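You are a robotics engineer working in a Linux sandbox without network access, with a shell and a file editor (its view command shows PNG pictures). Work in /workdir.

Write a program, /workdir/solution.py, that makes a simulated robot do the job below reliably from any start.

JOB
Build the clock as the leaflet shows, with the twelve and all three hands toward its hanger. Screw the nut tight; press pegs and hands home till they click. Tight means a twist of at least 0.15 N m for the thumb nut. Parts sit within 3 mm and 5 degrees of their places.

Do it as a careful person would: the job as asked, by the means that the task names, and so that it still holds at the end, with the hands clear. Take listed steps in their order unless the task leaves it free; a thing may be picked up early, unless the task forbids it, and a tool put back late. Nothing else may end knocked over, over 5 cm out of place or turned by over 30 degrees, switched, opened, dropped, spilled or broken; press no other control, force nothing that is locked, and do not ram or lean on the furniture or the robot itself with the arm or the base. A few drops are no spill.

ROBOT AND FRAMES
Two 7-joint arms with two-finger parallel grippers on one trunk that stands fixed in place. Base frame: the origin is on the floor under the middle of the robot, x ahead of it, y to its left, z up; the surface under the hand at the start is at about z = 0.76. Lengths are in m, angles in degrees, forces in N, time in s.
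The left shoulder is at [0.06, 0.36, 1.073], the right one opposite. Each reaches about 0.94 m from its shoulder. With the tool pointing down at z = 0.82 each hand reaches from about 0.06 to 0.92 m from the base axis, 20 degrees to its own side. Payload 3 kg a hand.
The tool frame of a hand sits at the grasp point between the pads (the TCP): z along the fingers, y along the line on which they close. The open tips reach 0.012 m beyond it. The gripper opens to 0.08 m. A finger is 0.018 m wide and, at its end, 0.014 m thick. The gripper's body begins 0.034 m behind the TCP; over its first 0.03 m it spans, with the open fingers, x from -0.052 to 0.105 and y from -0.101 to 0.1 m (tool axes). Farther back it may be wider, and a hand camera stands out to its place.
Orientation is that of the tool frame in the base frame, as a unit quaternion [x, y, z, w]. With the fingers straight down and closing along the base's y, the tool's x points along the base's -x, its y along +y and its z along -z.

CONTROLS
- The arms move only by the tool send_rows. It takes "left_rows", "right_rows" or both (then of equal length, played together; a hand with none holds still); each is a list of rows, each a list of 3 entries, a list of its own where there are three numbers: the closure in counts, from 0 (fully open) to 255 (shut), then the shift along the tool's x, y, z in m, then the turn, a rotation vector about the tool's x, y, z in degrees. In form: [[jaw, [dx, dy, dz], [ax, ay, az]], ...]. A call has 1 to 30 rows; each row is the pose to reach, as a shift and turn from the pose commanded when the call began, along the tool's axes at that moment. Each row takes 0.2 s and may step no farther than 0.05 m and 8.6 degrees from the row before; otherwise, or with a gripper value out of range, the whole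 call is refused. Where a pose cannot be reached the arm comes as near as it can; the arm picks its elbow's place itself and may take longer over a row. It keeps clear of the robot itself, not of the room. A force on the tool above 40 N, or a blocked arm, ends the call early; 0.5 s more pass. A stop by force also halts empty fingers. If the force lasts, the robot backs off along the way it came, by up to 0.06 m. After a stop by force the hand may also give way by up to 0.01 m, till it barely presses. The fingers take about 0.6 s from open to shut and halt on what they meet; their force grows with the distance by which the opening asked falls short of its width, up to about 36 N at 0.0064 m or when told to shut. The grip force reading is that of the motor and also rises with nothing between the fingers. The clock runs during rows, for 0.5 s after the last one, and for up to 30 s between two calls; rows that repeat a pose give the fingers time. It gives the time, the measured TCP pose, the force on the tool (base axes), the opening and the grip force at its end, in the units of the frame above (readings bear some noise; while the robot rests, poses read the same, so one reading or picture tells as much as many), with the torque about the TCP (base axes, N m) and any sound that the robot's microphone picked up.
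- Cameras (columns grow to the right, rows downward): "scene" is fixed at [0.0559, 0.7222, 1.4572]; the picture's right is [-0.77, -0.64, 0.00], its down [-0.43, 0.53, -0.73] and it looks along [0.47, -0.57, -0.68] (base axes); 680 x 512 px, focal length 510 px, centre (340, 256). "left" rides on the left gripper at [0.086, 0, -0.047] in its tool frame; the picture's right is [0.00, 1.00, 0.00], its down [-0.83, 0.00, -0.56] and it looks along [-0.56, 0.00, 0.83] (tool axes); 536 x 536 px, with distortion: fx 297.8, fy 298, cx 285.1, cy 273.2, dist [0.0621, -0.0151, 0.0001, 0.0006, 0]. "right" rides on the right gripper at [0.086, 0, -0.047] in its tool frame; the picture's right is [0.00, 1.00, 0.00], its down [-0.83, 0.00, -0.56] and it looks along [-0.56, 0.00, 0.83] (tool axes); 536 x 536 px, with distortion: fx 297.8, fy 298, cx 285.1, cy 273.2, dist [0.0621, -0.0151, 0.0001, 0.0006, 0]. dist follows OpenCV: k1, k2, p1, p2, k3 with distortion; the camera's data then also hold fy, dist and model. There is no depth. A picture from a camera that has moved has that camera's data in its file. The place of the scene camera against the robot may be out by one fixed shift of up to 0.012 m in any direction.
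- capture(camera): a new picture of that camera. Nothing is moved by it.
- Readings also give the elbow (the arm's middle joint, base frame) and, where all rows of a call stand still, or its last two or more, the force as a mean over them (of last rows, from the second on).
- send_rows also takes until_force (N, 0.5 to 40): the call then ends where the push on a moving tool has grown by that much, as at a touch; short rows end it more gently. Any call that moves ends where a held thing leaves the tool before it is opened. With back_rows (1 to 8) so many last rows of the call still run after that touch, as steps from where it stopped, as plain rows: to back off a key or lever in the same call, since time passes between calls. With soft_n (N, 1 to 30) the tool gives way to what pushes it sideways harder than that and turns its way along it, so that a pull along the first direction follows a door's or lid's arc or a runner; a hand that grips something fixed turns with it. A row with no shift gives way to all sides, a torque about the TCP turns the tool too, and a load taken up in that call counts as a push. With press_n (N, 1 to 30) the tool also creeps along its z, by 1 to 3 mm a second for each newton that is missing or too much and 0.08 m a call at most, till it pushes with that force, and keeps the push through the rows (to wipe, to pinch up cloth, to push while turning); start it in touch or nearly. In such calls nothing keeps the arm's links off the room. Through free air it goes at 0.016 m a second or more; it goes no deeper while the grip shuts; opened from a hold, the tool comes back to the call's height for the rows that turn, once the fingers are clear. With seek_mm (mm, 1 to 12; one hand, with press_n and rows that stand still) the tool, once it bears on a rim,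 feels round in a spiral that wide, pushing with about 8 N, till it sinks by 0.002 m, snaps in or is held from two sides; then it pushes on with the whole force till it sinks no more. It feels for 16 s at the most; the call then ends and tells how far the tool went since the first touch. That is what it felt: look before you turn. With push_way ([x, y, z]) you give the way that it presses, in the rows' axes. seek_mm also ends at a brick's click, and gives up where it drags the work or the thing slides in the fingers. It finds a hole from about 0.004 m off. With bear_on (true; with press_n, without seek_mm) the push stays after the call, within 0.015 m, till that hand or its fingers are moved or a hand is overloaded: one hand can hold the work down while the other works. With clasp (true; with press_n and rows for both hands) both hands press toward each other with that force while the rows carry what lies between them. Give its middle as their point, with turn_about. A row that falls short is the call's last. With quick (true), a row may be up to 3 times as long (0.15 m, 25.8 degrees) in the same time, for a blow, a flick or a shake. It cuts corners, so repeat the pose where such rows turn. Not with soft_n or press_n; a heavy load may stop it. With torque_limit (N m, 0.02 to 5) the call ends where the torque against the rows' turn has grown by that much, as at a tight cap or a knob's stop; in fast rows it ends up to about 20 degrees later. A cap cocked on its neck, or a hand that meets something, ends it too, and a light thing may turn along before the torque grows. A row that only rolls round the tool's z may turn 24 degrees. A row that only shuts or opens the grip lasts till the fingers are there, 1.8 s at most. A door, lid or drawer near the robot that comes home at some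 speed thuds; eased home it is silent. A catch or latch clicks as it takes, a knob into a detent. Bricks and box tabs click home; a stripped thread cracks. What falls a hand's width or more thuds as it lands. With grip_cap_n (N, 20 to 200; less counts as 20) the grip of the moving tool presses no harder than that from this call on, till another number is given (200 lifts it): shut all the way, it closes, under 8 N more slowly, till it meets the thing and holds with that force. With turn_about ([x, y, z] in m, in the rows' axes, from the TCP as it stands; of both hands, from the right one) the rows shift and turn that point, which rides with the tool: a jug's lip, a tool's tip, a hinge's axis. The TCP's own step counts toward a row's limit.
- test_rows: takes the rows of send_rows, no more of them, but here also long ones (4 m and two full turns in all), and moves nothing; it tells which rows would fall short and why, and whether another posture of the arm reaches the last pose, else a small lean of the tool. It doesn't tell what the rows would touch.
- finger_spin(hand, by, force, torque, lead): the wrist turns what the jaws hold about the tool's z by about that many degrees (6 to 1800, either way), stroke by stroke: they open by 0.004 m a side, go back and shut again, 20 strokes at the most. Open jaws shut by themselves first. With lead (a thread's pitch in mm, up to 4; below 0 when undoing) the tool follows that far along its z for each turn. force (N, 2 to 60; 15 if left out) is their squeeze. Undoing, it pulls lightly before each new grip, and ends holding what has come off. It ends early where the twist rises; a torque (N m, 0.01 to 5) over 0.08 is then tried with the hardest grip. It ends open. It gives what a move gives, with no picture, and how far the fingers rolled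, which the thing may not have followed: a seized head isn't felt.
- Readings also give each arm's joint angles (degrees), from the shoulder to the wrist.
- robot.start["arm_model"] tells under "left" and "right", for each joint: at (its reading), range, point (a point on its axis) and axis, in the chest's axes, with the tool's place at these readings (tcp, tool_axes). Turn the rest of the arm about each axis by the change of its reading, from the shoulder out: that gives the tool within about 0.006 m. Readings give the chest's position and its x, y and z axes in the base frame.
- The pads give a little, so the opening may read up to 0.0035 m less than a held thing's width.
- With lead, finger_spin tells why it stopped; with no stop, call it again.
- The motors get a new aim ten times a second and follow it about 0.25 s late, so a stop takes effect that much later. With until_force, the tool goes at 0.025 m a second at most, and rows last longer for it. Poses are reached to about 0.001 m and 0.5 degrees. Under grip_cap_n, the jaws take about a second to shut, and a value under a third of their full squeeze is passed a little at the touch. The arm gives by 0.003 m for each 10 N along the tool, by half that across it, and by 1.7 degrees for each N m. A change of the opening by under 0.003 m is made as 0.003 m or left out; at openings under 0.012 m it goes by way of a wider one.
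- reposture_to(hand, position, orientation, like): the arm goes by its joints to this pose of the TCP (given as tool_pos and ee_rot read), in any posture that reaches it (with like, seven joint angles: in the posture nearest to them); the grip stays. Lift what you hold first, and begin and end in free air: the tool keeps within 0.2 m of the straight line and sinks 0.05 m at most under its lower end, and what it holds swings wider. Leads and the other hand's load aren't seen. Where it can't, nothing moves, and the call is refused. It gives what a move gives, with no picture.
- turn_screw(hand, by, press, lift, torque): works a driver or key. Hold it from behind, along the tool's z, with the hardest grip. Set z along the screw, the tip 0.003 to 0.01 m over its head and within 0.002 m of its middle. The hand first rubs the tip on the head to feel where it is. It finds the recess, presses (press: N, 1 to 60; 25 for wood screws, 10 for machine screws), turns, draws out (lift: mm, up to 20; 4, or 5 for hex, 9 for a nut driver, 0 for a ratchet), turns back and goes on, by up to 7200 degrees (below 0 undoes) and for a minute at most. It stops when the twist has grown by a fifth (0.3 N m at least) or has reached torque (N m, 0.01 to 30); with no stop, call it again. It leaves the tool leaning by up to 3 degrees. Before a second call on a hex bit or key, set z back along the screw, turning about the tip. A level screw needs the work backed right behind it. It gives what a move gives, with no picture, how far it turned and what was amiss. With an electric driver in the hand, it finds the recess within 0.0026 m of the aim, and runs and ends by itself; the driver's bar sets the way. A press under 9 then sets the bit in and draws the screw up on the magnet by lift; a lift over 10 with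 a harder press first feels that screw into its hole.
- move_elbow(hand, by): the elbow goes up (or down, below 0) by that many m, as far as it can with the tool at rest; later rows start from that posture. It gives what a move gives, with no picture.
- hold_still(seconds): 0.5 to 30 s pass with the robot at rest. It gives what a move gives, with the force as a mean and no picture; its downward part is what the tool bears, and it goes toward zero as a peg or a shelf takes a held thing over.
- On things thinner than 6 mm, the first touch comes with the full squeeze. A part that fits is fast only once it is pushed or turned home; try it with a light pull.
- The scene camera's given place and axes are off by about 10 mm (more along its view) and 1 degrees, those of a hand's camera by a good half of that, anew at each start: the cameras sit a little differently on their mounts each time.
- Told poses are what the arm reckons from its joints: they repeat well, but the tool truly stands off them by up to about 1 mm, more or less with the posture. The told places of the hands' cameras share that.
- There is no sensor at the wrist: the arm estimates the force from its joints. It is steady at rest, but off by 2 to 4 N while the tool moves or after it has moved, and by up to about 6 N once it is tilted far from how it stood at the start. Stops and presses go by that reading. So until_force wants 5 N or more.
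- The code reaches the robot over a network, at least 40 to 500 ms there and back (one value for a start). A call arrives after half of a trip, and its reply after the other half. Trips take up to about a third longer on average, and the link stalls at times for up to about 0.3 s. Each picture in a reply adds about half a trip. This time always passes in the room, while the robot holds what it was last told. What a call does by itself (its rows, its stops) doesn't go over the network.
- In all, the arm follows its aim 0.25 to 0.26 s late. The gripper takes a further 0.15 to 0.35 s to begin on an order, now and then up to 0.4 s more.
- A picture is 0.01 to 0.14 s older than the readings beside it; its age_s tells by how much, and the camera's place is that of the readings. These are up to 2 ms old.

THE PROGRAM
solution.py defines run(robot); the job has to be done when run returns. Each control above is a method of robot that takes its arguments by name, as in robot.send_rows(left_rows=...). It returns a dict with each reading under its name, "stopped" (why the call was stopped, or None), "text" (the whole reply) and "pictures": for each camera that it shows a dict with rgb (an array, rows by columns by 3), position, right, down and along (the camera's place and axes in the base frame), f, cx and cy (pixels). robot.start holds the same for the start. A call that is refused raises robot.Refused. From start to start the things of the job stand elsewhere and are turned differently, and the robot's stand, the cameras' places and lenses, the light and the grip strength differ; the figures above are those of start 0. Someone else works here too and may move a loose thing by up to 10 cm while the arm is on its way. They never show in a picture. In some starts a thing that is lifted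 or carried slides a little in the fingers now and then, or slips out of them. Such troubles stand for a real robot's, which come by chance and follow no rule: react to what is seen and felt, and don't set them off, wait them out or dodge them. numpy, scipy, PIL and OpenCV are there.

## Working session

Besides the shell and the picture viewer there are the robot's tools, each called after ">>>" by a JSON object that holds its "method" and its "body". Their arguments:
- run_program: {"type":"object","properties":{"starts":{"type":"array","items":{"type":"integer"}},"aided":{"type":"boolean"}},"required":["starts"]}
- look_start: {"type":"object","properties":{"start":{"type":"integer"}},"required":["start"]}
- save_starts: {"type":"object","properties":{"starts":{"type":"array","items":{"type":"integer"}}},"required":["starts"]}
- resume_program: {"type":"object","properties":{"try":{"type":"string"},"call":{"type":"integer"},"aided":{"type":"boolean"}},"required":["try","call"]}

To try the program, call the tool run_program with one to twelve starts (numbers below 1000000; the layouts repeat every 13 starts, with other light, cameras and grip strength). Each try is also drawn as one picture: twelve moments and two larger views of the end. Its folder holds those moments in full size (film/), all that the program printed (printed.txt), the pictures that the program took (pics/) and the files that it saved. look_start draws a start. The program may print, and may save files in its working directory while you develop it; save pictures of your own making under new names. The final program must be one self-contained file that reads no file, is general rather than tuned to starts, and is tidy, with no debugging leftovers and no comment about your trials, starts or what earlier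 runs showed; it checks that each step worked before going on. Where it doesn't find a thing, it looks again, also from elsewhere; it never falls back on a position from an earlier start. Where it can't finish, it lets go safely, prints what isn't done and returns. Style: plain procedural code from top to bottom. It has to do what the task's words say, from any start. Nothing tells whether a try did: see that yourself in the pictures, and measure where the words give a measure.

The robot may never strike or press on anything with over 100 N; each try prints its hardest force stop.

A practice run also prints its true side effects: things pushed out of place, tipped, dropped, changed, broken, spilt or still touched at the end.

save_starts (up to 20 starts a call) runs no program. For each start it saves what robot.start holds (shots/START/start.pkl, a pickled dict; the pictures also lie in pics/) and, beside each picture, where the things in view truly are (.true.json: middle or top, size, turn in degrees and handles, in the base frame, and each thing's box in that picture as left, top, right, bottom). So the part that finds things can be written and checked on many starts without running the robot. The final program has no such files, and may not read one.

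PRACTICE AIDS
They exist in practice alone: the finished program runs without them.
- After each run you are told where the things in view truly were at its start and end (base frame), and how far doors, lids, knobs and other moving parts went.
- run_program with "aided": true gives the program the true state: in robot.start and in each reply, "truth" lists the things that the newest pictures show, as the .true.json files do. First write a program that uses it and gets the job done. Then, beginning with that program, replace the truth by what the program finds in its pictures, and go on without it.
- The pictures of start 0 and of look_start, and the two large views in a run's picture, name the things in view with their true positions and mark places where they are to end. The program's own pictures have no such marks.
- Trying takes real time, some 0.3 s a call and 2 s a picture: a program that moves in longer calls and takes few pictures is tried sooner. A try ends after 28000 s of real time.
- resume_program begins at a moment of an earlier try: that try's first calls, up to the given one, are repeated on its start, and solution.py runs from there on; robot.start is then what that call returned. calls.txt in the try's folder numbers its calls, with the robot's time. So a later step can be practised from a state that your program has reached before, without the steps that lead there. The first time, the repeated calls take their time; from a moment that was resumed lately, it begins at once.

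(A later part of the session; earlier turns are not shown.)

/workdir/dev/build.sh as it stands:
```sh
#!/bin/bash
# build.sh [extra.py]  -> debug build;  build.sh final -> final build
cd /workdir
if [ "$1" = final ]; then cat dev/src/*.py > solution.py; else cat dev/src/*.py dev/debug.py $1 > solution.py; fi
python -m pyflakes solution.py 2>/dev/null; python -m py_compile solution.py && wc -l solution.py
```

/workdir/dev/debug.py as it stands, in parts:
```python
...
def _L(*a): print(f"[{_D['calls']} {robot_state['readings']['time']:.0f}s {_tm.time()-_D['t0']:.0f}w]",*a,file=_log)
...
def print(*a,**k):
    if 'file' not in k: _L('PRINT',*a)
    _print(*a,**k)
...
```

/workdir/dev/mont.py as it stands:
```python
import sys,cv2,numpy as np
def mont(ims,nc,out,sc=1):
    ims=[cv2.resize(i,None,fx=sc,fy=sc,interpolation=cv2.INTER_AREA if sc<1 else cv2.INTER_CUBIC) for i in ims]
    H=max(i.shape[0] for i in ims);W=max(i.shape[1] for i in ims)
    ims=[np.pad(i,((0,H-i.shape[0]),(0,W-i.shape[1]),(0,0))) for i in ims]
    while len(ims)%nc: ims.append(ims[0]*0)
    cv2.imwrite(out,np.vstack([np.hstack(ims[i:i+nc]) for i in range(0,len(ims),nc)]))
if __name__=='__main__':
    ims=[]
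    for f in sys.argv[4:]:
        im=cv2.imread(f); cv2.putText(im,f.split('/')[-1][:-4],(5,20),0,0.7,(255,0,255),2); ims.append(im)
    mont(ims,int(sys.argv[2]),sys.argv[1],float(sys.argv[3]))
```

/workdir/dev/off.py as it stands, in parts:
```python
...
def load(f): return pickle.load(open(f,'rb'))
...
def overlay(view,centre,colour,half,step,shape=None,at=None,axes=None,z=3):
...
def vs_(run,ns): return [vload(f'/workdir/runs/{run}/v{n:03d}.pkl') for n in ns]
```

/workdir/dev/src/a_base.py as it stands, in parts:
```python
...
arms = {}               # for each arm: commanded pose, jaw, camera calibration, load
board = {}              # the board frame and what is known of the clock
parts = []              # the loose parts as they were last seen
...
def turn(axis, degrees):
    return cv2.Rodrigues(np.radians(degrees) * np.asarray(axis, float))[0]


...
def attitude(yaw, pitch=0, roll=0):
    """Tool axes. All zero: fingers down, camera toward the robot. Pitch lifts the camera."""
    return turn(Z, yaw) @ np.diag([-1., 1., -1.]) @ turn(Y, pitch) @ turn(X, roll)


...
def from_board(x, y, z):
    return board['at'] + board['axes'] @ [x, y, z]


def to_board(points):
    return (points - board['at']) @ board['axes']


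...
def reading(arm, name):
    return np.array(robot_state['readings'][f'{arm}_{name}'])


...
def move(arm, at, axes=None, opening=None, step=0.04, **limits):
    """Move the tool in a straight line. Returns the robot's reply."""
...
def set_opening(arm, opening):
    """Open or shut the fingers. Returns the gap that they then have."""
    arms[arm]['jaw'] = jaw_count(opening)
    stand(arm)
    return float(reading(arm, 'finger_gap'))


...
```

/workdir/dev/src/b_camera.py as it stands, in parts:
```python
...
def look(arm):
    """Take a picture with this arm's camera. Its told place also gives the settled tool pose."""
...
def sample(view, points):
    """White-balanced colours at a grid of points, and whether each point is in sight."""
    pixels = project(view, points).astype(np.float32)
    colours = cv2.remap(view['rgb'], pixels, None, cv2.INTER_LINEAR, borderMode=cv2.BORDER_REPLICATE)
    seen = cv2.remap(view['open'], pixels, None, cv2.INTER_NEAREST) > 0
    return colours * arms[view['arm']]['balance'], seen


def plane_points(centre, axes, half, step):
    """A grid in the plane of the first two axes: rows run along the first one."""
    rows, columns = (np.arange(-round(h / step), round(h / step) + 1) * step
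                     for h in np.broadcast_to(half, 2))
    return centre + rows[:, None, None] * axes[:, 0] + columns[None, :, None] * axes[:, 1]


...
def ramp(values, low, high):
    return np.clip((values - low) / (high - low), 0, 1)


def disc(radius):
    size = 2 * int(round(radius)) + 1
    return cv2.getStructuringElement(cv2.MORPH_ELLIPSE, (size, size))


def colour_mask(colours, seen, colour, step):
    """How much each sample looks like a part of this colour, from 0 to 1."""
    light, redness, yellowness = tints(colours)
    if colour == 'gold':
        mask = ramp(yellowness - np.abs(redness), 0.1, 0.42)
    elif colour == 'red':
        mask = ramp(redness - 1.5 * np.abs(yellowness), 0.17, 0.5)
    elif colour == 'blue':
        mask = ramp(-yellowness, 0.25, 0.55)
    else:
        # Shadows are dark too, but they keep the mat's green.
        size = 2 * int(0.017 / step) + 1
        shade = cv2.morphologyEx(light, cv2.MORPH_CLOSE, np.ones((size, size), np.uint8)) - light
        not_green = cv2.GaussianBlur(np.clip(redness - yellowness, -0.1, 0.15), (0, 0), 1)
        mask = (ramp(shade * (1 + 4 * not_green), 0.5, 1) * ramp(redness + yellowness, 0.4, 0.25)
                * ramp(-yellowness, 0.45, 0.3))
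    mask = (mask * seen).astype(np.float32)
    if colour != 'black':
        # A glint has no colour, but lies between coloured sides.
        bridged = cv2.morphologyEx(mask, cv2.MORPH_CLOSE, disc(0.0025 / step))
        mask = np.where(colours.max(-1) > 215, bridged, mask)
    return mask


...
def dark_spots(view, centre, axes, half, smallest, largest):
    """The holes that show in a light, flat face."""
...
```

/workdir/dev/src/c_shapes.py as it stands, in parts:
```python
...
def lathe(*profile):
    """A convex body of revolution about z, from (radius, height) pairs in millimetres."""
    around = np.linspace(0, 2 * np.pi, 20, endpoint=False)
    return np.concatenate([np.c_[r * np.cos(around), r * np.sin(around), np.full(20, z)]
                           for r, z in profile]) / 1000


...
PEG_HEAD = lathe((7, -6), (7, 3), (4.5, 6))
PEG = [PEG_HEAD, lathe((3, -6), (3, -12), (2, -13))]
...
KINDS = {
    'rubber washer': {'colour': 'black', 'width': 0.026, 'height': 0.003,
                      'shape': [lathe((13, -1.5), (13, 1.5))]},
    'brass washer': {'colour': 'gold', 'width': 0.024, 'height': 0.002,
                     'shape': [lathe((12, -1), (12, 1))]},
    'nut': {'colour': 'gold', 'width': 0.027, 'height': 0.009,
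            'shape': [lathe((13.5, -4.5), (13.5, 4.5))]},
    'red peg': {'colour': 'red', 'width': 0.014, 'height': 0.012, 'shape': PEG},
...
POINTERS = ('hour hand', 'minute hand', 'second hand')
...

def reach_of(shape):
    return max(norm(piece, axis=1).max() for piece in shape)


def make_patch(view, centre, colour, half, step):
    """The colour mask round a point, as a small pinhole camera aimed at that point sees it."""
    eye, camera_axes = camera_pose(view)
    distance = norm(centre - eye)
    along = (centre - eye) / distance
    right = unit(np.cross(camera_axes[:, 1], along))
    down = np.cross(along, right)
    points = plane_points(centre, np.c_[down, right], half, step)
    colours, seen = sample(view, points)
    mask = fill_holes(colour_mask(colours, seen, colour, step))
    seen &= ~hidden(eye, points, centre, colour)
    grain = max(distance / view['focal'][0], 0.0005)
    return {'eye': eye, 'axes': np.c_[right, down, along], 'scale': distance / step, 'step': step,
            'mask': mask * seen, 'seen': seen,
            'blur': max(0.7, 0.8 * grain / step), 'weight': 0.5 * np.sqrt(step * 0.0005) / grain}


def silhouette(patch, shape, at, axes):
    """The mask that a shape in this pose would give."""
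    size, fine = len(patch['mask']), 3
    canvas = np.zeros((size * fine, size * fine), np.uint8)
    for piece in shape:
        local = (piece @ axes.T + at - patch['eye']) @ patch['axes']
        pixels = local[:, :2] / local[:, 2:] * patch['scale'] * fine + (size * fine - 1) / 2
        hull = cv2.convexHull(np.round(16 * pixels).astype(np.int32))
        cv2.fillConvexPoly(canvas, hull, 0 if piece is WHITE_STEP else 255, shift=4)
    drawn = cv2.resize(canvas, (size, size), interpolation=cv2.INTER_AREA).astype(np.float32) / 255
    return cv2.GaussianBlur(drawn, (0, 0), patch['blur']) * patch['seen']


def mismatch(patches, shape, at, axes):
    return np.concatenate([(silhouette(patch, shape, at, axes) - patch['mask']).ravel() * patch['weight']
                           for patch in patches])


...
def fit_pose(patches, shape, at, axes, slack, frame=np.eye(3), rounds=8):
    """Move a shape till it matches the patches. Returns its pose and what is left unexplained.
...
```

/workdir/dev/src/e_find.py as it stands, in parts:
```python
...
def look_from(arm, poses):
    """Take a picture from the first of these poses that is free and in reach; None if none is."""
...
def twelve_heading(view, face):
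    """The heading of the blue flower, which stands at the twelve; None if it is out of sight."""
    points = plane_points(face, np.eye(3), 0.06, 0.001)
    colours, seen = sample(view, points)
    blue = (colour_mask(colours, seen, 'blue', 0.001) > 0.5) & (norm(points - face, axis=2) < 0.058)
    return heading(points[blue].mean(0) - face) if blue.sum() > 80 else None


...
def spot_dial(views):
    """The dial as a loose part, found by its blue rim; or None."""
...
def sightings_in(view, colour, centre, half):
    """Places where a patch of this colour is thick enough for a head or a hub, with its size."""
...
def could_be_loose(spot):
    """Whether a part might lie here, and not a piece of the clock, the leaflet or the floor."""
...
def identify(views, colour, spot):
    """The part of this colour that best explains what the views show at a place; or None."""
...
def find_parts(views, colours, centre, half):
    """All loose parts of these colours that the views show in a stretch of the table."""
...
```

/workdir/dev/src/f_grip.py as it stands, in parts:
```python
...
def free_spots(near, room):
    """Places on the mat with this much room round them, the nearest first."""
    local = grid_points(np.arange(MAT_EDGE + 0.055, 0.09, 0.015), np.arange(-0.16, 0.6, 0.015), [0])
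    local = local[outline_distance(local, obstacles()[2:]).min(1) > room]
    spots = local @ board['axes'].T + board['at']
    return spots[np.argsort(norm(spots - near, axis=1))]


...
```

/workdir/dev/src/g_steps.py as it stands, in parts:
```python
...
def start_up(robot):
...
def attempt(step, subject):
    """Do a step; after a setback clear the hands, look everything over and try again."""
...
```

```bash
cd /workdir; python - <<'E'
def sub(p,a,b,n=1):
    s=open(p).read(); assert s.count(a)>=1,(p,a); open(p,'w').write(s.replace(a,b))
sub('dev/src/c_shapes.py',"""    return cv2.GaussianBlur(drawn, (0, 0), patch['blur']) * patch['seen']
""","""    return ramp(cv2.GaussianBlur(drawn, (0, 0), patch['blur']), *EDGES[patch['colour']]) * patch['seen']
""")
sub('dev/src/c_shapes.py',"""'mask': mask * seen, 'seen': seen,
""","""'colour': colour, 'mask': mask * seen, 'seen': seen,
""")
sub('dev/src/c_shapes.py',"""

def reach_of(shape):""","""# How much of a blurred pixel a part must fill to begin to show in its mask, and to show in full.
EDGES = {'gold': (0.35, 0.95), 'red': (0.2, 0.9), 'black': (0.1, 0.9)}


def reach_of(shape):""")
sub('dev/src/b_camera.py',"""        mask = ramp(yellowness - np.abs(redness), 0.1, 0.42)
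""","""        mask = ramp(yellowness - np.abs(redness), 0.1, 0.42) * ramp(colours[..., 0] - colours[..., 2], 12, 28)
""")
E
cat > /tmp/a.py <<'E'
import sys; sys.path.insert(0,'/workdir/dev')
from off import *
import itertools
# mean mask value against the blurred coverage of fitted upright and lying pegs, washers and the nut
data={}
for run in ('021_start0','021_start3','021_start7','021_start8'):
    V=vs_(run,range(2,19))
    for v in V[:12]: v['at']=v['at']-arms[v['arm']]['offset']
    T={tuple(t['centre']):t for v in V for t in v['truth'] if 'centre' in t}
    for c,t in T.items():
        c=np.array(c); name={'gold hour peg':'gold peg','red hour peg':'red peg','thumb nut':'nut'}.get(t['name'],t['name'])
        if name not in KINDS or name=='dial' or name in POINTERS: continue
        K=KINDS[name]; col=K['colour']
        P=[make_patch(v,c,col,0.024,0.0005) for v in V]; P=[p for p in P if p['seen'].mean()>0.97]
        if len(P)<4: continue
        if 'peg' in name and t['tilt']==0: shape,starts=[PEG_HEAD],[(c+0.0035*Z,np.eye(3))]
        elif 'peg' in name and t['tilt']==90: shape,starts=PEG,[(c+0.0035*turn(Z,y)@X,turn(Z,y)@turn(Y,90)) for y in range(0,360,15)]
        elif t['tilt']==0: shape,starts=K['shape'],[(c,np.eye(3))]
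        else: continue
        s=min(starts,key=lambda s:np.sum(mismatch(P,shape,*s)**2)); at,ax,_=fit_pose(P,shape,*s,[.01,.01,.01,0,0,30])
        old=EDGES[col]; EDGES[col]=(0,1)
        for p in P:
            d=silhouette(p,shape,at,ax); dist=norm(p['eye']-at); m=(d>0.02)&(d<0.98)
            key=(name+(' up' if t['tilt']==0 else ''),'far' if dist>0.26 else 'near')
            data.setdefault(key,[]).append(np.c_[d[m],p['mask'][m]])
        EDGES[col]=old
for k in sorted(data):
    a=np.concatenate(data[k]); print(k,len(data[k]),[round(float(a[(a[:,0]>lo)&(a[:,0]<=lo+.1),1].mean()),2) for lo in np.arange(0,1,.1)])
E
python /tmp/a.py; for s in $(seq 0 12); do python -c "
import json;d=json.load(open('shots/$s/pics/000_scene.true.json'));d=d if isinstance(d,list) else d['things'];print([t['centre'][2] for t in d if 'washer' in t['name'] or 'dial' in t['name']],end=' ')"; done
```

```text
('brass washer up', 'far') 11 [0.03, 0.06, 0.1, 0.16, 0.23, 0.3, 0.41, 0.52, 0.68, 0.83]
('brass washer up', 'near') 6 [0.0, 0.01, 0.03, 0.11, 0.17, 0.29, 0.47, 0.6, 0.8, 0.93]
('gold peg', 'far') 14 [0.0, 0.01, 0.03, 0.07, 0.11, 0.18, 0.28, 0.39, 0.55, 0.76]
('gold peg', 'near') 10 [0.0, 0.01, 0.02, 0.05, 0.09, 0.16, 0.27, 0.39, 0.59, 0.83]
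('gold peg up', 'far') 25 [0.03, 0.06, 0.09, 0.13, 0.18, 0.25, 0.33, 0.43, 0.56, 0.73]
('gold peg up', 'near') 106 [0.0, 0.01, 0.03, 0.07, 0.12, 0.21, 0.3, 0.44, 0.63, 0.82]
('nut up', 'far') 4 [0.0, 0.0, 0.0, 0.01, 0.03, 0.06, 0.14, 0.26, 0.45, 0.77]
('red peg', 'far') 17 [0.02, 0.04, 0.07, 0.12, 0.19, 0.31, 0.36, 0.56, 0.68, 0.85]
('red peg up', 'far') 3 [0.0, 0.01, 0.03, 0.06, 0.11, 0.17, 0.24, 0.31, 0.47, 0.68]
('red peg up', 'near') 12 [0.0, 0.0, 0.0, 0.02, 0.06, 0.12, 0.21, 0.37, 0.54, 0.74]
('rubber washer up', 'far') 16 [0.03, 0.05, 0.1, 0.18, 0.31, 0.44, 0.57, 0.7, 0.82, 0.92]
('rubber washer up', 'near') 8 [0.14, 0.18, 0.26, 0.4, 0.52, 0.59, 0.73, 0.82, 0.9, 0.97]
[0.779, 0.778, 0.779] [0.779, 0.778, 0.779] [0.779, 0.778, 0.779] [0.779, 0.778, 0.779] [0.779, 0.778, 0.779] [0.779, 0.778, 0.779] [0.779, 0.778, 0.779] [0.779, 0.778, 0.779] [0.779, 0.778, 0.779] [0.779, 0.778, 0.779] [0.779, 0.778, 0.779] [0.779, 0.778, 0.779] [0.779, 0.778, 0.779] 
```

```bash
cd /workdir; python - <<'E'
def sub(p,a,b,n=1):
    s=open(p).read(); assert s.count(a)>=1,(p,a); open(p,'w').write(s.replace(a,b))
sub('dev/src/c_shapes.py',"ramp(cv2.GaussianBlur(drawn, (0, 0), patch['blur']), *EDGES[patch['colour']]) * patch['seen']","cv2.GaussianBlur(drawn, (0, 0), patch['blur']) ** EDGE_POWER[patch['colour']] * patch['seen']")
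sub('dev/src/c_shapes.py',"""# How much of a blurred pixel a part must fill to begin to show in its mask, and to show in full.
EDGES = {'gold': (0.35, 0.95), 'red': (0.2, 0.9), 'black': (0.1, 0.9)}
""","""# A blurred edge shows in a mask as this power of the share that the part fills.
EDGE_POWER = {'gold': 2.7, 'red': 2.3, 'black': 1}
""")
sub('dev/src/c_shapes.py',"lathe((13.5, -4.5), (13.5, 4.5))","lathe((13, -4.5), (13, 4.5))")
E
cat > dev/sv.py <<'E'
"""python dev/sv.py run first last : redo the survey's part finding on saved views, compare with the truth"""
import sys; sys.path.insert(0,'/workdir/dev')
from off import *
def check(V,found,verbose=False):
    T={}
    for v in V:
        for t in v['truth'] or []:
            if 'centre' in t: T[tuple(t['centre'])]=t
    T=list(T.values()); used=set(); out=[]; errs=[]
    for p in found:
        n=p['kind']; at,ax=p['at'],p['axes']
        c=at-0.0035*ax[:,2] if 'peg' in n else at+ax[:,0]*{'hour hand':.0213,'minute hand':.0363,'second hand':.0388}[n] if n in POINTERS else at
        i=int(np.argmin([norm(c-t['centre']) for t in T])); t=T[i]; e=c-t['centre']
        tn={'gold hour peg':'gold peg','red hour peg':'red peg','thumb nut':'nut'}.get(t['name'],t['name']); tilt=np.degrees(np.arccos(np.clip(ax[2,2],-1,1)))
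        if norm(e)>0.012: out.append(f"?{n} b{(to_board(at)*1000).round()} tilt{tilt:.0f} q{p['quality']:.2f}"); continue
        used.add(i); errs.append(e)
        if verbose or tn!=n or abs(tilt-t['tilt'])>8 or norm(e[:2])>0.003: out.append(f"{n}/{tn} b{(to_board(at)*1000).round()} tilt{tilt:.0f}/{t['tilt']} e{(e*1000).round(1)} q{p['quality']:.2f}")
    out+=[f"MISSED {t['name']} b{(to_board(np.array(t['centre']))*1000).round()} tilt{t['tilt']}" for i,t in enumerate(T) if i not in used and any(k in t['name'] for k in ('peg','nut','washer',' hand'))]
    return out,np.array(errs)
if __name__=='__main__':
    for run in sys.argv[1:]:
        V=vs_(run,range(14,19)); parts.clear(); t0=time.time(); parts.extend(filter(None,[spot_dial(V)]))
        found=find_parts(V, ('gold', 'red', 'black'), from_board(0.03, 0.17, 0), (0.28, 0.64))
        out,e=check(V,found); print(run,len(found),f'{time.time()-t0:.0f}s mean',(e.mean(0)*1000).round(1),'sd',(e.std(0)*1000).round(1),'minq',round(min(p['quality'] for p in found),2)); print('   '+'\n   '.join(out))
E
(python dev/sv.py 021_start0 021_start3 > /tmp/o1 & python dev/sv.py 021_start7 021_start8 > /tmp/o2; wait; cat /tmp/o1 /tmp/o2)
```

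```text
021_start0 18 51s mean [-0.2  0.  -0.7] sd [0.5 0.7 0.9] minq 0.63
   gold peg/gold peg b[   4. -237.   -3.] tilt180/90 e[0.8 1.3 1.1] q0.74
   gold peg/gold peg b[ -88. -103.    6.] tilt180/90 e[0.6 1.  1. ] q0.74
   ?second hand b[-203.  541.    8.] tilt0 q0.77
   ?hour hand b[-212.   98.    4.] tilt0 q0.73
   ?minute hand b[-169.  -11.    6.] tilt0 q0.63
021_start3 18 59s mean [-0.2 -1.2 -0.8] sd [0.4 0.9 0.6] minq 0.7
   gold peg/gold peg b[-209.  145.    5.] tilt180/90 e[-0.5  1.3  0.1] q0.73
   ?second hand b[-121.  357.    8.] tilt0 q0.74
   ?minute hand b[-125.  -21.    5.] tilt0 q0.70
   ?hour hand b[-210.  259.    4.] tilt0 q0.74
021_start7 19 38s mean [ 0.6  0.9 -0.9] sd [1.  1.4 0.9] minq 0.51
   nut/nut b[-126. -201.   -1.] tilt0/30 e[ 0.5 -0.6 -2.3] q0.81
   gold peg/gold peg b[92. 51.  7.] tilt90/90 e[ 2.8  1.3 -0.6] q0.73
   red peg/red peg b[141. 248.  -2.] tilt90/90 e[ 0.7  3.2 -0.3] q0.79
   red peg/red peg b[154.  -9.  -2.] tilt90/90 e[ 1.7  4.  -0.8] q0.86
   ?second hand b[-217.  454.   -1.] tilt90 q0.57
   hour hand/hour hand b[-123.   87.    5.] tilt171/0 e[ 0.9 -0.2 -3.5] q0.64
   ?hour hand b[-106.  155.    7.] tilt90 q0.51
021_start8 18 72s mean [-0.3 -0.9 -1.1] sd [0.6 0.9 0.7] minq 0.57
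   gold peg/gold peg b[-159.  -34.    6.] tilt180/90 e[-1.7  1.5  0.7] q0.76
   ?second hand b[-195.  546.    7.] tilt0 q0.80
   ?hour hand b[-125.   84.    5.] tilt0 q0.78
   ?hour hand b[-220.  162.   -1.] tilt90 q0.57
```

```bash
cd /workdir; cat > dev/x2.py <<'E'
def _run(robot):
    start_up(robot); attempt(take_stock,None)
    for arm,near in (('right',(-0.15,-0.12)),('right',(0.08,-0.1)),('right',(-0.14,0.12)),('left',(-0.14,0.0)),('left',(0.07,0.38)),('left',(-0.15,0.36))):
        try:
            spot=free_spots(from_board(*near,0),0.03)[0]; set_opening(arm,0.014)
            if not look_from(arm,[(spot+0.05*Z,attitude(y)) for y in (0,40,-40)]): continue
            move(arm,spot+0.017*Z); move(arm,spot+0.005*Z,step=0.001,until_force=5)
            rz=reading(arm,'tool_pos')[2]; f=reading(arm,'force')[2]; look(arm)
            _L('TOUCH',arm,near,'reading',round(rz-0.012,4),'cam',round(arms[arm]['at'][2]+arms[arm]['offset'][2]-0.012,4),'belief',round(arms[arm]['at'][2]-0.012,4),'F',f)
            move(arm,spot+0.06*Z)
        except Setback as e: _L(e)
E
dev/build.sh dev/x2.py
```

```text
1991 solution.py
```

>>> {"method": "run_program", "body": {"starts": [1,4,10,11], "aided": true}}

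```text
start 1: the program ran to its end; ended at 139 s after 88 calls; force stops 0; side effects: none; picture: runs/022_start1/film.png
truly, at the start (base frame, m): rubber washer middle [0.645, -0.27, 0.779], turned -90.0 degrees; clock dial middle [0.59, 0.488, 0.778], turned -120.0 degrees; brass washer middle [0.585, -0.27, 0.779], turned -90.0 degrees; thumb nut middle [0.551, -0.198, 0.773], turned 178.0 degrees; gold hour peg middle [0.406, 0.155, 0.767], turned 138.0 degrees; gold hour peg middle [0.746, 0.073, 0.776], turned 64.0 degrees; red hour peg middle [0.658, -0.025, 0.776], turned 118.0 degrees; gold hour peg middle [0.423, -0.057, 0.776], turned -115.0 degrees; gold hour peg middle [0.716, -0.25, 0.776], turned 128.0 degrees; red hour peg middle [0.724, -0.205, 0.776], turned 179.0 degrees; gold hour peg middle [0.558, -0.127, 0.776], turned 151.0 degrees; gold hour peg middle [0.427, 0.087, 0.776], turned 70.0 degrees; red hour peg middle [0.779, -0.101, 0.767], turned -39.0 degrees; gold hour peg middle [0.582, -0.341, 0.767], turned 20.0 degrees; gold hour peg middle [0.63, -0.059, 0.781], turned -90.0 degrees; red hour peg middle [0.764, -0.323, 0.767], turned -14.0 degrees
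truly, at the end (base frame, m): rubber washer middle [0.645, -0.27, 0.779], turned -90.0 degrees; clock dial middle [0.59, 0.488, 0.778], turned -120.0 degrees; brass washer middle [0.585, -0.27, 0.779], turned -90.0 degrees; thumb nut middle [0.551, -0.198, 0.773], turned 178.0 degrees; gold hour peg middle [0.406, 0.155, 0.767], turned 138.0 degrees; gold hour peg middle [0.746, 0.073, 0.776], turned 64.0 degrees; red hour peg middle [0.658, -0.025, 0.776], turned 118.0 degrees; gold hour peg middle [0.423, -0.057, 0.776], turned -115.0 degrees; gold hour peg middle [0.716, -0.25, 0.776], turned 128.0 degrees; red hour peg middle [0.724, -0.205, 0.776], turned 179.0 degrees; gold hour peg middle [0.558, -0.127, 0.776], turned 151.0 degrees; gold hour peg middle [0.427, 0.087, 0.776], turned 70.0 degrees; red hour peg middle [0.779, -0.101, 0.767], turned -39.0 degrees; gold hour peg middle [0.582, -0.341, 0.767], turned 20.0 degrees; gold hour peg middle [0.63, -0.059, 0.781], turned -90.0 degrees; red hour peg middle [0.764, -0.323, 0.767], turned -14.0 degrees

start 4: the program ran to its end; ended at 141 s after 85 calls; force stops 0; side effects: none; picture: runs/022_start4/film.png
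truly, at the start (base frame, m): rubber washer middle [0.495, -0.37, 0.779], turned -90.0 degrees; clock dial middle [0.497, 0.313, 0.778], turned 174.0 degrees; brass washer middle [0.435, -0.37, 0.779], turned -90.0 degrees; thumb nut middle [0.305, -0.304, 0.773], turned 158.0 degrees; gold hour peg middle [0.406, -0.218, 0.776], turned -141.0 degrees; gold hour peg middle [0.636, -0.128, 0.767], turned 177.0 degrees; red hour peg middle [0.48, -0.203, 0.781], turned -90.0 degrees; gold hour peg middle [0.321, -0.258, 0.776], turned 148.0 degrees; gold hour peg middle [0.48, -0.428, 0.767], turned -18.0 degrees; red hour peg middle [0.417, -0.435, 0.767], turned -111.0 degrees; gold hour peg middle [0.26, -0.13, 0.767], turned 154.0 degrees; gold hour peg middle [0.292, 0.045, 0.776], turned 148.0 degrees; red hour peg middle [0.579, -0.173, 0.776], turned 149.0 degrees; gold hour peg middle [0.531, -0.455, 0.767], turned 93.0 degrees; gold hour peg middle [0.48, -0.159, 0.781], turned -90.0 degrees; red hour peg middle [0.633, -0.162, 0.767], turned -125.0 degrees
truly, at the end (base frame, m): rubber washer middle [0.495, -0.37, 0.779], turned -90.0 degrees; clock dial middle [0.497, 0.313, 0.778], turned 174.0 degrees; brass washer middle [0.435, -0.37, 0.779], turned -90.0 degrees; thumb nut middle [0.305, -0.304, 0.773], turned 158.0 degrees; gold hour peg middle [0.402, -0.216, 0.776], turned 151.0 degrees; gold hour peg middle [0.636, -0.128, 0.767], turned 177.0 degrees; red hour peg middle [0.48, -0.203, 0.781], turned -90.0 degrees; gold hour peg middle [0.321, -0.254, 0.776], turned 89.0 degrees; gold hour peg middle [0.48, -0.428, 0.767], turned -18.0 degrees; red hour peg middle [0.417, -0.435, 0.767], turned -111.0 degrees; gold hour peg middle [0.26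, -0.13, 0.767], turned 154.0 degrees; gold hour peg middle [0.293, 0.049, 0.776], turned 64.0 degrees; red hour peg middle [0.577, -0.176, 0.776], turned -117.0 degrees; gold hour peg middle [0.531, -0.455, 0.767], turned 93.0 degrees; gold hour peg middle [0.48, -0.159, 0.781], turned -90.0 degrees; red hour peg middle [0.633, -0.162, 0.767], turned -125.0 degrees

start 10: the program ran to its end; ended at 134 s after 90 calls; force stops 0; side effects: none; picture: runs/022_start10/film.png
truly, at the start (base frame, m): rubber washer middle [0.595, -0.32, 0.779], turned -90.0 degrees; clock dial middle [0.575, 0.285, 0.778], turned 50.0 degrees; brass washer middle [0.535, -0.32, 0.779], turned -90.0 degrees; thumb nut middle [0.48, -0.28, 0.773], turned -75.0 degrees; gold hour peg middle [0.536, -0.109, 0.781], turned -90.0 degrees; gold hour peg middle [0.715, -0.202, 0.767], turned 22.0 degrees; red hour peg middle [0.58, -0.153, 0.781], turned -90.0 degrees; gold hour peg middle [0.383, -0.279, 0.776], turned -29.0 degrees; gold hour peg middle [0.534, -0.28, 0.776], turned 87.0 degrees; red hour peg middle [0.664, -0.239, 0.776], turned 21.0 degrees; gold hour peg middle [0.58, -0.197, 0.781], turned -90.0 degrees; gold hour peg middle [0.359, -0.064, 0.767], turned -114.0 degrees; red hour peg middle [0.674, 0.024, 0.776], turned 134.0 degrees; gold hour peg middle [0.581, -0.39, 0.769], turned -93.0 degrees; gold hour peg middle [0.58, -0.109, 0.781], turned -90.0 degrees; red hour peg middle [0.739, -0.252, 0.767], turned 86.0 degrees
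truly, at the end (base frame, m): rubber washer middle [0.595, -0.32, 0.779], turned -90.0 degrees; clock dial middle [0.575, 0.285, 0.778], turned 50.0 degrees; brass washer middle [0.535, -0.32, 0.779], turned -90.0 degrees; thumb nut middle [0.48, -0.28, 0.773], turned -75.0 degrees; gold hour peg middle [0.536, -0.109, 0.781], turned -90.0 degrees; gold hour peg middle [0.715, -0.202, 0.767], turned 22.0 degrees; red hour peg middle [0.58, -0.153, 0.781], turned -90.0 degrees; gold hour peg middle [0.381, -0.282, 0.776], turned -121.0 degrees; gold hour peg middle [0.53, -0.279, 0.776], turned 166.0 degrees; red hour peg middle [0.662, -0.235, 0.776], turned 108.0 degrees; gold hour peg middle [0.58, -0.197, 0.781], turned -90.0 degrees; red hour peg middle [0.671, 0.022, 0.776], turned -143.0 degrees; gold hour peg middle [0.581, -0.39, 0.769], turned -93.0 degrees; gold hour peg middle [0.58, -0.109, 0.781], turned -90.0 degrees; red hour peg middle [0.739, -0.252, 0.767], turned 86.0 degrees; hour hand middle [0.455, -0.111, 0.773], turned 180.0 degrees

start 11: the program ran to its end; ended at 147 s after 92 calls; force stops 0; side effects: none; picture: runs/022_start11/film.png
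truly, at the start (base frame, m): rubber washer middle [0.645, -0.27, 0.779], turned -90.0 degrees; clock dial middle [0.597, 0.353, 0.778], turned 98.0 degrees; brass washer middle [0.585, -0.27, 0.779], turned -90.0 degrees; thumb nut middle [0.646, -0.316, 0.773], turned -69.0 degrees; gold hour peg middle [0.405, 0.154, 0.767], turned 178.0 degrees; gold hour peg middle [0.794, -0.035, 0.767], turned -95.0 degrees; red hour peg middle [0.521, 0.216, 0.776], turned 49.0 degrees; gold hour peg middle [0.487, -0.145, 0.776], turned 45.0 degrees; gold hour peg middle [0.452, -0.255, 0.776], turned 101.0 degrees; red hour peg middle [0.731, -0.361, 0.767], turned -36.0 degrees; gold hour peg middle [0.546, -0.131, 0.776], turned 114.0 degrees; gold hour peg middle [0.586, -0.103, 0.781], turned -90.0 degrees; red hour peg middle [0.718, -0.078, 0.776], turned 85.0 degrees; gold hour peg middle [0.594, -0.318, 0.776], turned 113.0 degrees; gold hour peg middle [0.63, -0.059, 0.781], turned -90.0 degrees; red hour peg middle [0.736, -0.125, 0.776], turned 91.0 degrees
truly, at the end (base frame, m): rubber washer middle [0.645, -0.27, 0.779], turned -90.0 degrees; clock dial middle [0.597, 0.353, 0.778], turned 98.0 degrees; brass washer middle [0.585, -0.27, 0.779], turned -90.0 degrees; thumb nut middle [0.646, -0.316, 0.773], turned -69.0 degrees; gold hour peg middle [0.405, 0.154, 0.767], turned 178.0 degrees; gold hour peg middle [0.794, -0.035, 0.767], turned -95.0 degrees; red hour peg middle [0.521, 0.216, 0.776], turned 49.0 degrees; gold hour peg middle [0.487, -0.145, 0.776], turned 45.0 degrees; gold hour peg middle [0.452, -0.255, 0.776], turned 101.0 degrees; red hour peg middle [0.731, -0.361, 0.767], turned -36.0 degrees; gold hour peg middle [0.546,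 -0.131, 0.776], turned 114.0 degrees; gold hour peg middle [0.586, -0.103, 0.781], turned -90.0 degrees; red hour peg middle [0.718, -0.078, 0.776], turned 85.0 degrees; gold hour peg middle [0.594, -0.318, 0.776], turned 113.0 degrees; gold hour peg middle [0.63, -0.059, 0.781], turned -90.0 degrees; red hour peg middle [0.736, -0.125, 0.776], turned 91.0 degrees
truly, parts that move: drying box door turns from 0 (shut) to 110 (open) degrees: 0 at the start, 0 to 0 on the way, 0 at the end
```

```bash
cd /workdir; for s in 1 4 10 11; do grep -h "calibrate\|TOUCH\|Setback\|Error" runs/022_start$s/log.txt | sed 's/^\[[^]]*\] //; s/calibrate v[0-9]* [0-9.]*c//' | cut -c1-110; done; cat > /tmp/a.py <<'E'
import sys; sys.path.insert(0,'/workdir/dev')
from sv import *
for run in sys.argv[1:]:
    V=vs_(run,range(14,19)); vs_(run,[19]); out,e=check(V,parts[1:]); print(run,len(parts)-1,'mean',(e.mean(0)*1000).round(1)); print('   '+'\n   '.join(out))
E
python /tmp/a.py 022_start1 022_start4 022_start10 022_start11
```

```text
 right [-0.1, -3.3, -6.5] [ 0.29 -0.42  0.97] off[-0.3, 0.2, -0.8] board[ 0.6297 -0.1254  0.7678] -0.16
 left [5.3, 5.5, -3.8] [-0.32  0.36  0.69] off[-0.3, 0.6, 0.6] board[ 0.6297 -0.1254  0.7678] -0.16
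TOUCH right (-0.15, -0.12) reading 0.7693 cam 0.7685 belief 0.7693 F 0.8
TOUCH right (0.08, -0.1) reading 0.7691 cam 0.7683 belief 0.7692 F 0.7
TOUCH right (-0.14, 0.12) reading 0.7692 cam 0.7686 belief 0.7695 F 0.5
TOUCH left (-0.14, 0.0) reading 0.7694 cam 0.7703 belief 0.7697 F 0.2
TOUCH left (0.07, 0.38) reading 0.769 cam 0.7702 belief 0.7696 F 0.2
TOUCH left (-0.15, 0.36) reading 0.7694 cam 0.7704 belief 0.7698 F 0.5
 right [-7.4, -6.4, 11.3] [ 0.25 -0.22 -0.83] off[-0.1, -0.2, -0.6] board[ 0.4797 -0.2255  0.7669] 0.31
 left [-1.4, 4.8, -4.4] [-0.55  0.48 -0.15] off[-0.1, -0.0, 2.0] board[ 0.4797 -0.2255  0.7669] 0.31
TOUCH right (0.08, -0.1) reading 0.7689 cam 0.7684 belief 0.769 F -1.0
TOUCH right (-0.14, 0.12) reading 0.7691 cam 0.7684 belief 0.769 F -1.9
TOUCH left (-0.14, 0.0) reading 0.7696 cam 0.7705 belief 0.7685 F -0.3
TOUCH left (0.07, 0.38) reading 0.7695 cam 0.7705 belief 0.7685 F 0.4
TOUCH left (-0.15, 0.36) reading 0.7695 cam 0.7703 belief 0.7683 F 0.9
 right [-0.4, -0.8, 4.4] [ 0.17 -0.27 -0.67] off[-0.3, 0.8, -1.5] board[ 0.5798 -0.1751  0.7684] 0.16
 left [9.2, 0.2, -14.3] [-0.57  0.62 -1.16] off[1.0, 1.0, -0.2] board[ 0.5798 -0.1751  0.7684] 0.16
TOUCH right (-0.15, -0.12) reading 0.7696 cam 0.7685 belief 0.77 F 1.4
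TOUCH right (0.08, -0.1) reading 0.7701 cam 0.7685 belief 0.7699 F 0.2
TOUCH right (-0.14, 0.12) reading 0.7699 cam 0.7682 belief 0.7697 F -0.7
TOUCH left (-0.14, 0.0) reading 0.7687 cam 0.7676 belief 0.7677 F 1.9
TOUCH left (0.07, 0.38) reading 0.7688 cam 0.7676 belief 0.7678 F 0.7
TOUCH left (-0.15, 0.36) reading 0.7691 cam 0.7678 belief 0.7679 F 1.2
 right [-5.8, 1.0, -5.5] [-0.21 -0.15 -0.36] off[-0.5, -0.7, -1.3] board[ 0.6307 -0.1251  0.7678] 0.30
 left [5.4, 0.5, 9.4] [-0.17 -0.03 -0.44] off[-0.7, -0.1, 0.8] board[ 0.6307 -0.1251  0.7678] 0.30
TOUCH right (-0.15, -0.12) reading 0.7694 cam 0.7677 belief 0.769 F 2.0
TOUCH right (0.08, -0.1) reading 0.7694 cam 0.7678 belief 0.7691 F 3.4
TOUCH right (-0.14, 0.12) reading 0.7694 cam 0.7678 belief 0.7691 F 1.7
TOUCH left (-0.14, 0.0) reading 0.7693 cam 0.7703 belief 0.7696 F -0.1
TOUCH left (0.07, 0.38) reading 0.7693 cam 0.7704 belief 0.7696 F -1.4
TOUCH left (-0.15, 0.36) reading 0.7693 cam 0.7704 belief 0.7696 F 0.3
022_start1 18 mean [-0.3 -1.  -0.6]
   gold peg/gold peg b[ -46. -216.   -3.] tilt180/90 e[0.7 0.  1.3] q0.77
   gold peg/gold peg b[119. 195.   3.] tilt180/90 e[ 3.  -3.4 -1.7] q0.80
   ?second hand b[-192.  559.    5.] tilt0 q0.74
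   ?minute hand b[-154.  -14.    7.] tilt90 q0.60
022_start4 18 mean [-0.3 -0.6 -1.2]
   gold peg/gold peg b[-75.   5.   7.] tilt180/90 e[-1.3 -2.9  1.3] q0.77
022_start10 18 mean [0.7 0.  0.1]
   gold peg/gold peg b[ -45. -103.    6.] tilt180/90 e[1.2 1.4 1.9] q0.82
   ?second hand b[-160.  589.    6.] tilt0 q0.73
   ?minute hand b[-163.  -29.    5.] tilt0 q0.74
   ?hour hand b[-124.   85.    5.] tilt0 q0.78
022_start11 18 mean [ 0.8 -0.3 -0.7]
   gold peg/gold peg b[164.  88.  -3.] tilt180/90 e[ 0.6 -1.4  1.6] q0.77
   gold peg/gold peg b[-144.  -18.    6.] tilt180/90 e[-0.6  1.3  1.2] q0.75
   ?hour hand b[ 257. -403.   -1.] tilt90 q0.65
   MISSED thumb nut b[  14. -191.    5.] tilt0
```

```bash
cd /workdir; cat >> dev/off.py <<'E'
def show(items,out='/tmp/o.png',z=2,cols=4):
    """items: (view, centre, colour, half, step, part or None)"""
    ims=[]
    for v,c,col,half,step,p in items:
        im=overlay(v,c,col,half,step,*((KINDS[p['kind']]['shape'],p['at'],p['axes']) if p else ()),z=z); ims.append(cv2.resize(im,(330,330),interpolation=cv2.INTER_AREA))
    while len(ims)%cols: ims.append(0*ims[0])
    cv2.imwrite(out,np.vstack([np.hstack(ims[i:i+cols]) for i in range(0,len(ims),cols)]))
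E
cat > /tmp/a.py <<'E'
import sys; sys.path.insert(0,'/workdir/dev')
from sv import *
ims=[]
V=vs_('022_start11',(14,15)); c=from_board(.014,-.191,.005)
show([(v,c,'gold',.04,.0007,None) for v in V]+[(V[0],from_board(.257,-.403,0),'black',.09,.001,None)],'/tmp/o1.png',cols=3)
print(sightings_in(V[0],'gold',c,0.03)); p=identify(V,'gold',c); print(p)
V=vs_('022_start1',(15,16)); vs_('022_start1',[19]); p=[p for p in parts if p['kind']=='minute hand'][0]
show([(v,p['at'],'black',.09,.001,p) for v in V],'/tmp/o2.png',cols=2)
cv2.imwrite('/tmp/o.png',np.hstack([cv2.imread('/tmp/o1.png'),cv2.imread('/tmp/o2.png')]))
E
python /tmp/a.py
```

```text
[(np.float32(0.012384499), array([ 0.6477, -0.316 ,  0.7728]))]
{'kind': 'nut', 'at': array([ 0.6474, -0.3159,  0.7731]), 'axes': array([[ 0.9989,  0.0478,  0.    ],
       [-0.0478,  0.9989, -0.    ],
       [-0.    ,  0.    ,  1.    ]]), 'quality': np.float64(0.9485880584983178)}
```

View /tmp/o.png

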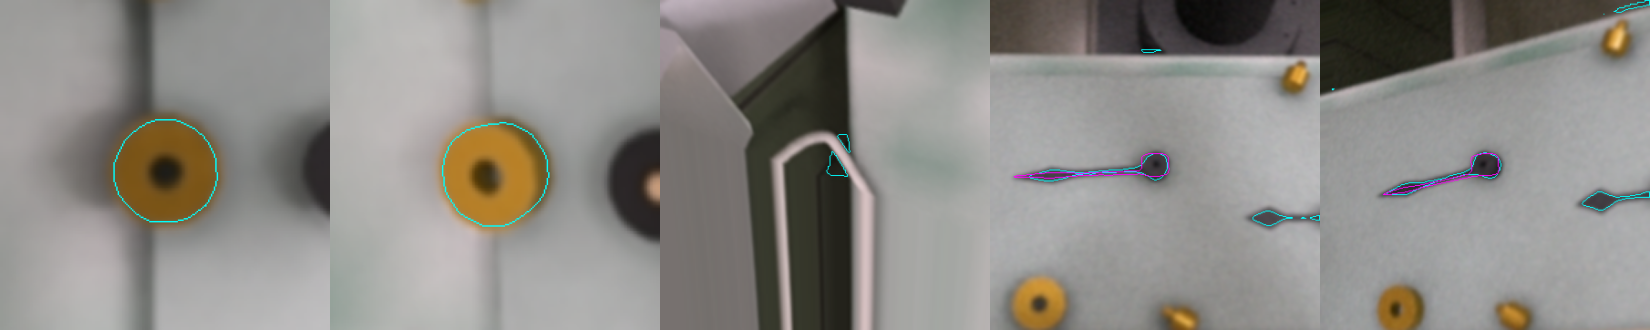

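```bash
cd /workdir; grep -A22 "survey" runs/022_start11/log.txt | grep -v peg | cut -c1-150 | head -12; cat > /tmp/a.py <<'E'
import sys; sys.path.insert(0,'/workdir/dev')
from sv import *
V=vs_('022_start11',range(14,19)); parts.clear()
c=from_board(.014,-.191,.005)
for v in V: print([(round(float(d),4),(to_board(s)*1000).round().tolist(),could_be_loose(s)) for d,s in sightings_in(v,'gold',from_board(0.03, 0.17, 0), (0.28, 0.64)) if norm(s-c)<0.07])
E
python /tmp/a.py
```

```text
[44 57s 112w] survey v18 34.5c 
      nut b[15.7, -190.8, 5.3] up1.00 hd-25.0 err[1.4, 0.1, 0.1] true yaw21 tilt0 q0.95
      brass washer b[-45.5, -144.9, 10.2] up1.00 hd70.6 err[0.9, -0.3, -1.0] true yaw0 tilt0 q0.92
      second hand b[-190.2, 425.2, 5.8] up1.00 hd82.0 err[0.6, -0.5, -0.3] true yaw82 tilt0 q0.69
      rubber washer b[14.7, -145.1, 10.5] up1.00 hd136.3 err[1.1, -0.1, -0.7] true yaw0 tilt0 q0.90
      hour hand b[-124.2, 84.9, 4.8] up1.00 hd-90.0 err[1.0, -1.2, -0.4] true yaw-90 tilt0 q0.78
      minute hand b[-220.6, -9.1, -1.8] up0.00 hd95.5 err[-0.4, -1.4, -3.4] true yaw-176 tilt90 q0.60
      hour hand b[256.9, -403.1, -1.5] up0.00 hd-62.2 err[394.5, -484.5, -9.8] true yaw-90 tilt0 q0.65
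[44 57s 112w] locate_shaft v18 0.1c True [0.5707 0.0999 0.7678]
[44 57s 112w] locate_hanger v18 0.0c True 0.13
[44 57s 112w] attempt v18 35.9c ==== take_stock None True
[(0.0066, [-34.0, -192.0, 5.0], True), (0.0124, [16.0, -191.0, 5.0], True)]
[(0.0066, [-34.0, -194.0, 5.0], True), (0.0124, [17.0, -192.0, 5.0], True)]
[]
[]
[]
```

```bash
cd /workdir; cat > /tmp/a.py <<'E'
import sys; sys.path.insert(0,'/workdir/dev')
from sv import *
for run in ('022_start11','022_start1','022_start4','022_start10','021_start7'):
  V=vs_(run,range(14,19)); parts.clear()
  step = 0.002
  points = plane_points(from_board(0, 0.25, 0.008), board['axes'], (0.35, 0.7), step)
  rim = disc(0.096 / step) - np.pad(disc(0.086 / step), 5)
  t=[t for v in V for t in v['truth'] if 'dial' in t['name']][0]; c=np.array(t['centre'])
  o=[]
  for view in V:
    blue = colour_mask(*sample(view, points), 'blue', step)
    share = cv2.filter2D(blue, -1, rim / np.float32(rim.sum()), borderType=cv2.BORDER_CONSTANT)
    o.append((round(float(share.max()),2),round(1000*norm(points[np.unravel_index(share.argmax(), share.shape)]-c))))
  print(run,o,arms['left']['balance'],arms['right']['balance'],[twelve_heading(v,c) for v in V[3:]],[len(dark_spots(v,c,np.eye(3),0.09,.0048,.0085)) for v in V[3:]])
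  if run=='022_start11': show([(v,c,'blue',.12,.001,None) for v in V[3:]],cols=2)
E
python /tmp/a.py
```

```text
022_start11 [(0.0, 982), (0.0, 982), (0.09, 3), (0.3, 2), (0.39, 2)] [1.121  1.     1.0758] [1.0731 1.     1.0803] [None, None] [13, 14]
022_start1 [(0.0, 1107), (0.0, 1107), (0.02, 457), (0.12, 4), (0.35, 3)] [1.1034 1.     1.1007] [1.1483 1.     1.0478] [None, np.float64(-32.08797612636974)] [3, 14]
022_start4 [(0.0, 1056), (0.0, 1056), (0.02, 333), (0.11, 3), (0.34, 3)] [1.081  1.     1.1035] [1.0254 1.     1.2186] [np.float64(-95.63976459532716), np.float64(-97.74542743643109)] [9, 14]
022_start10 [(0.0, 974), (0.0, 974), (0.09, 4), (0.24, 3), (0.44, 2)] [1.1124 1.     1.0588] [1.1424 1.     1.0405] [None, np.float64(134.92056049525243)] [10, 13]
021_start7 [(0.0, 1065), (0.0, 1065), (0.02, 409), (0.17, 3), (0.36, 2)] [0.7726 1.     1.4084] [1.1161 1.     1.1158] [None, None] [5, 7]
```

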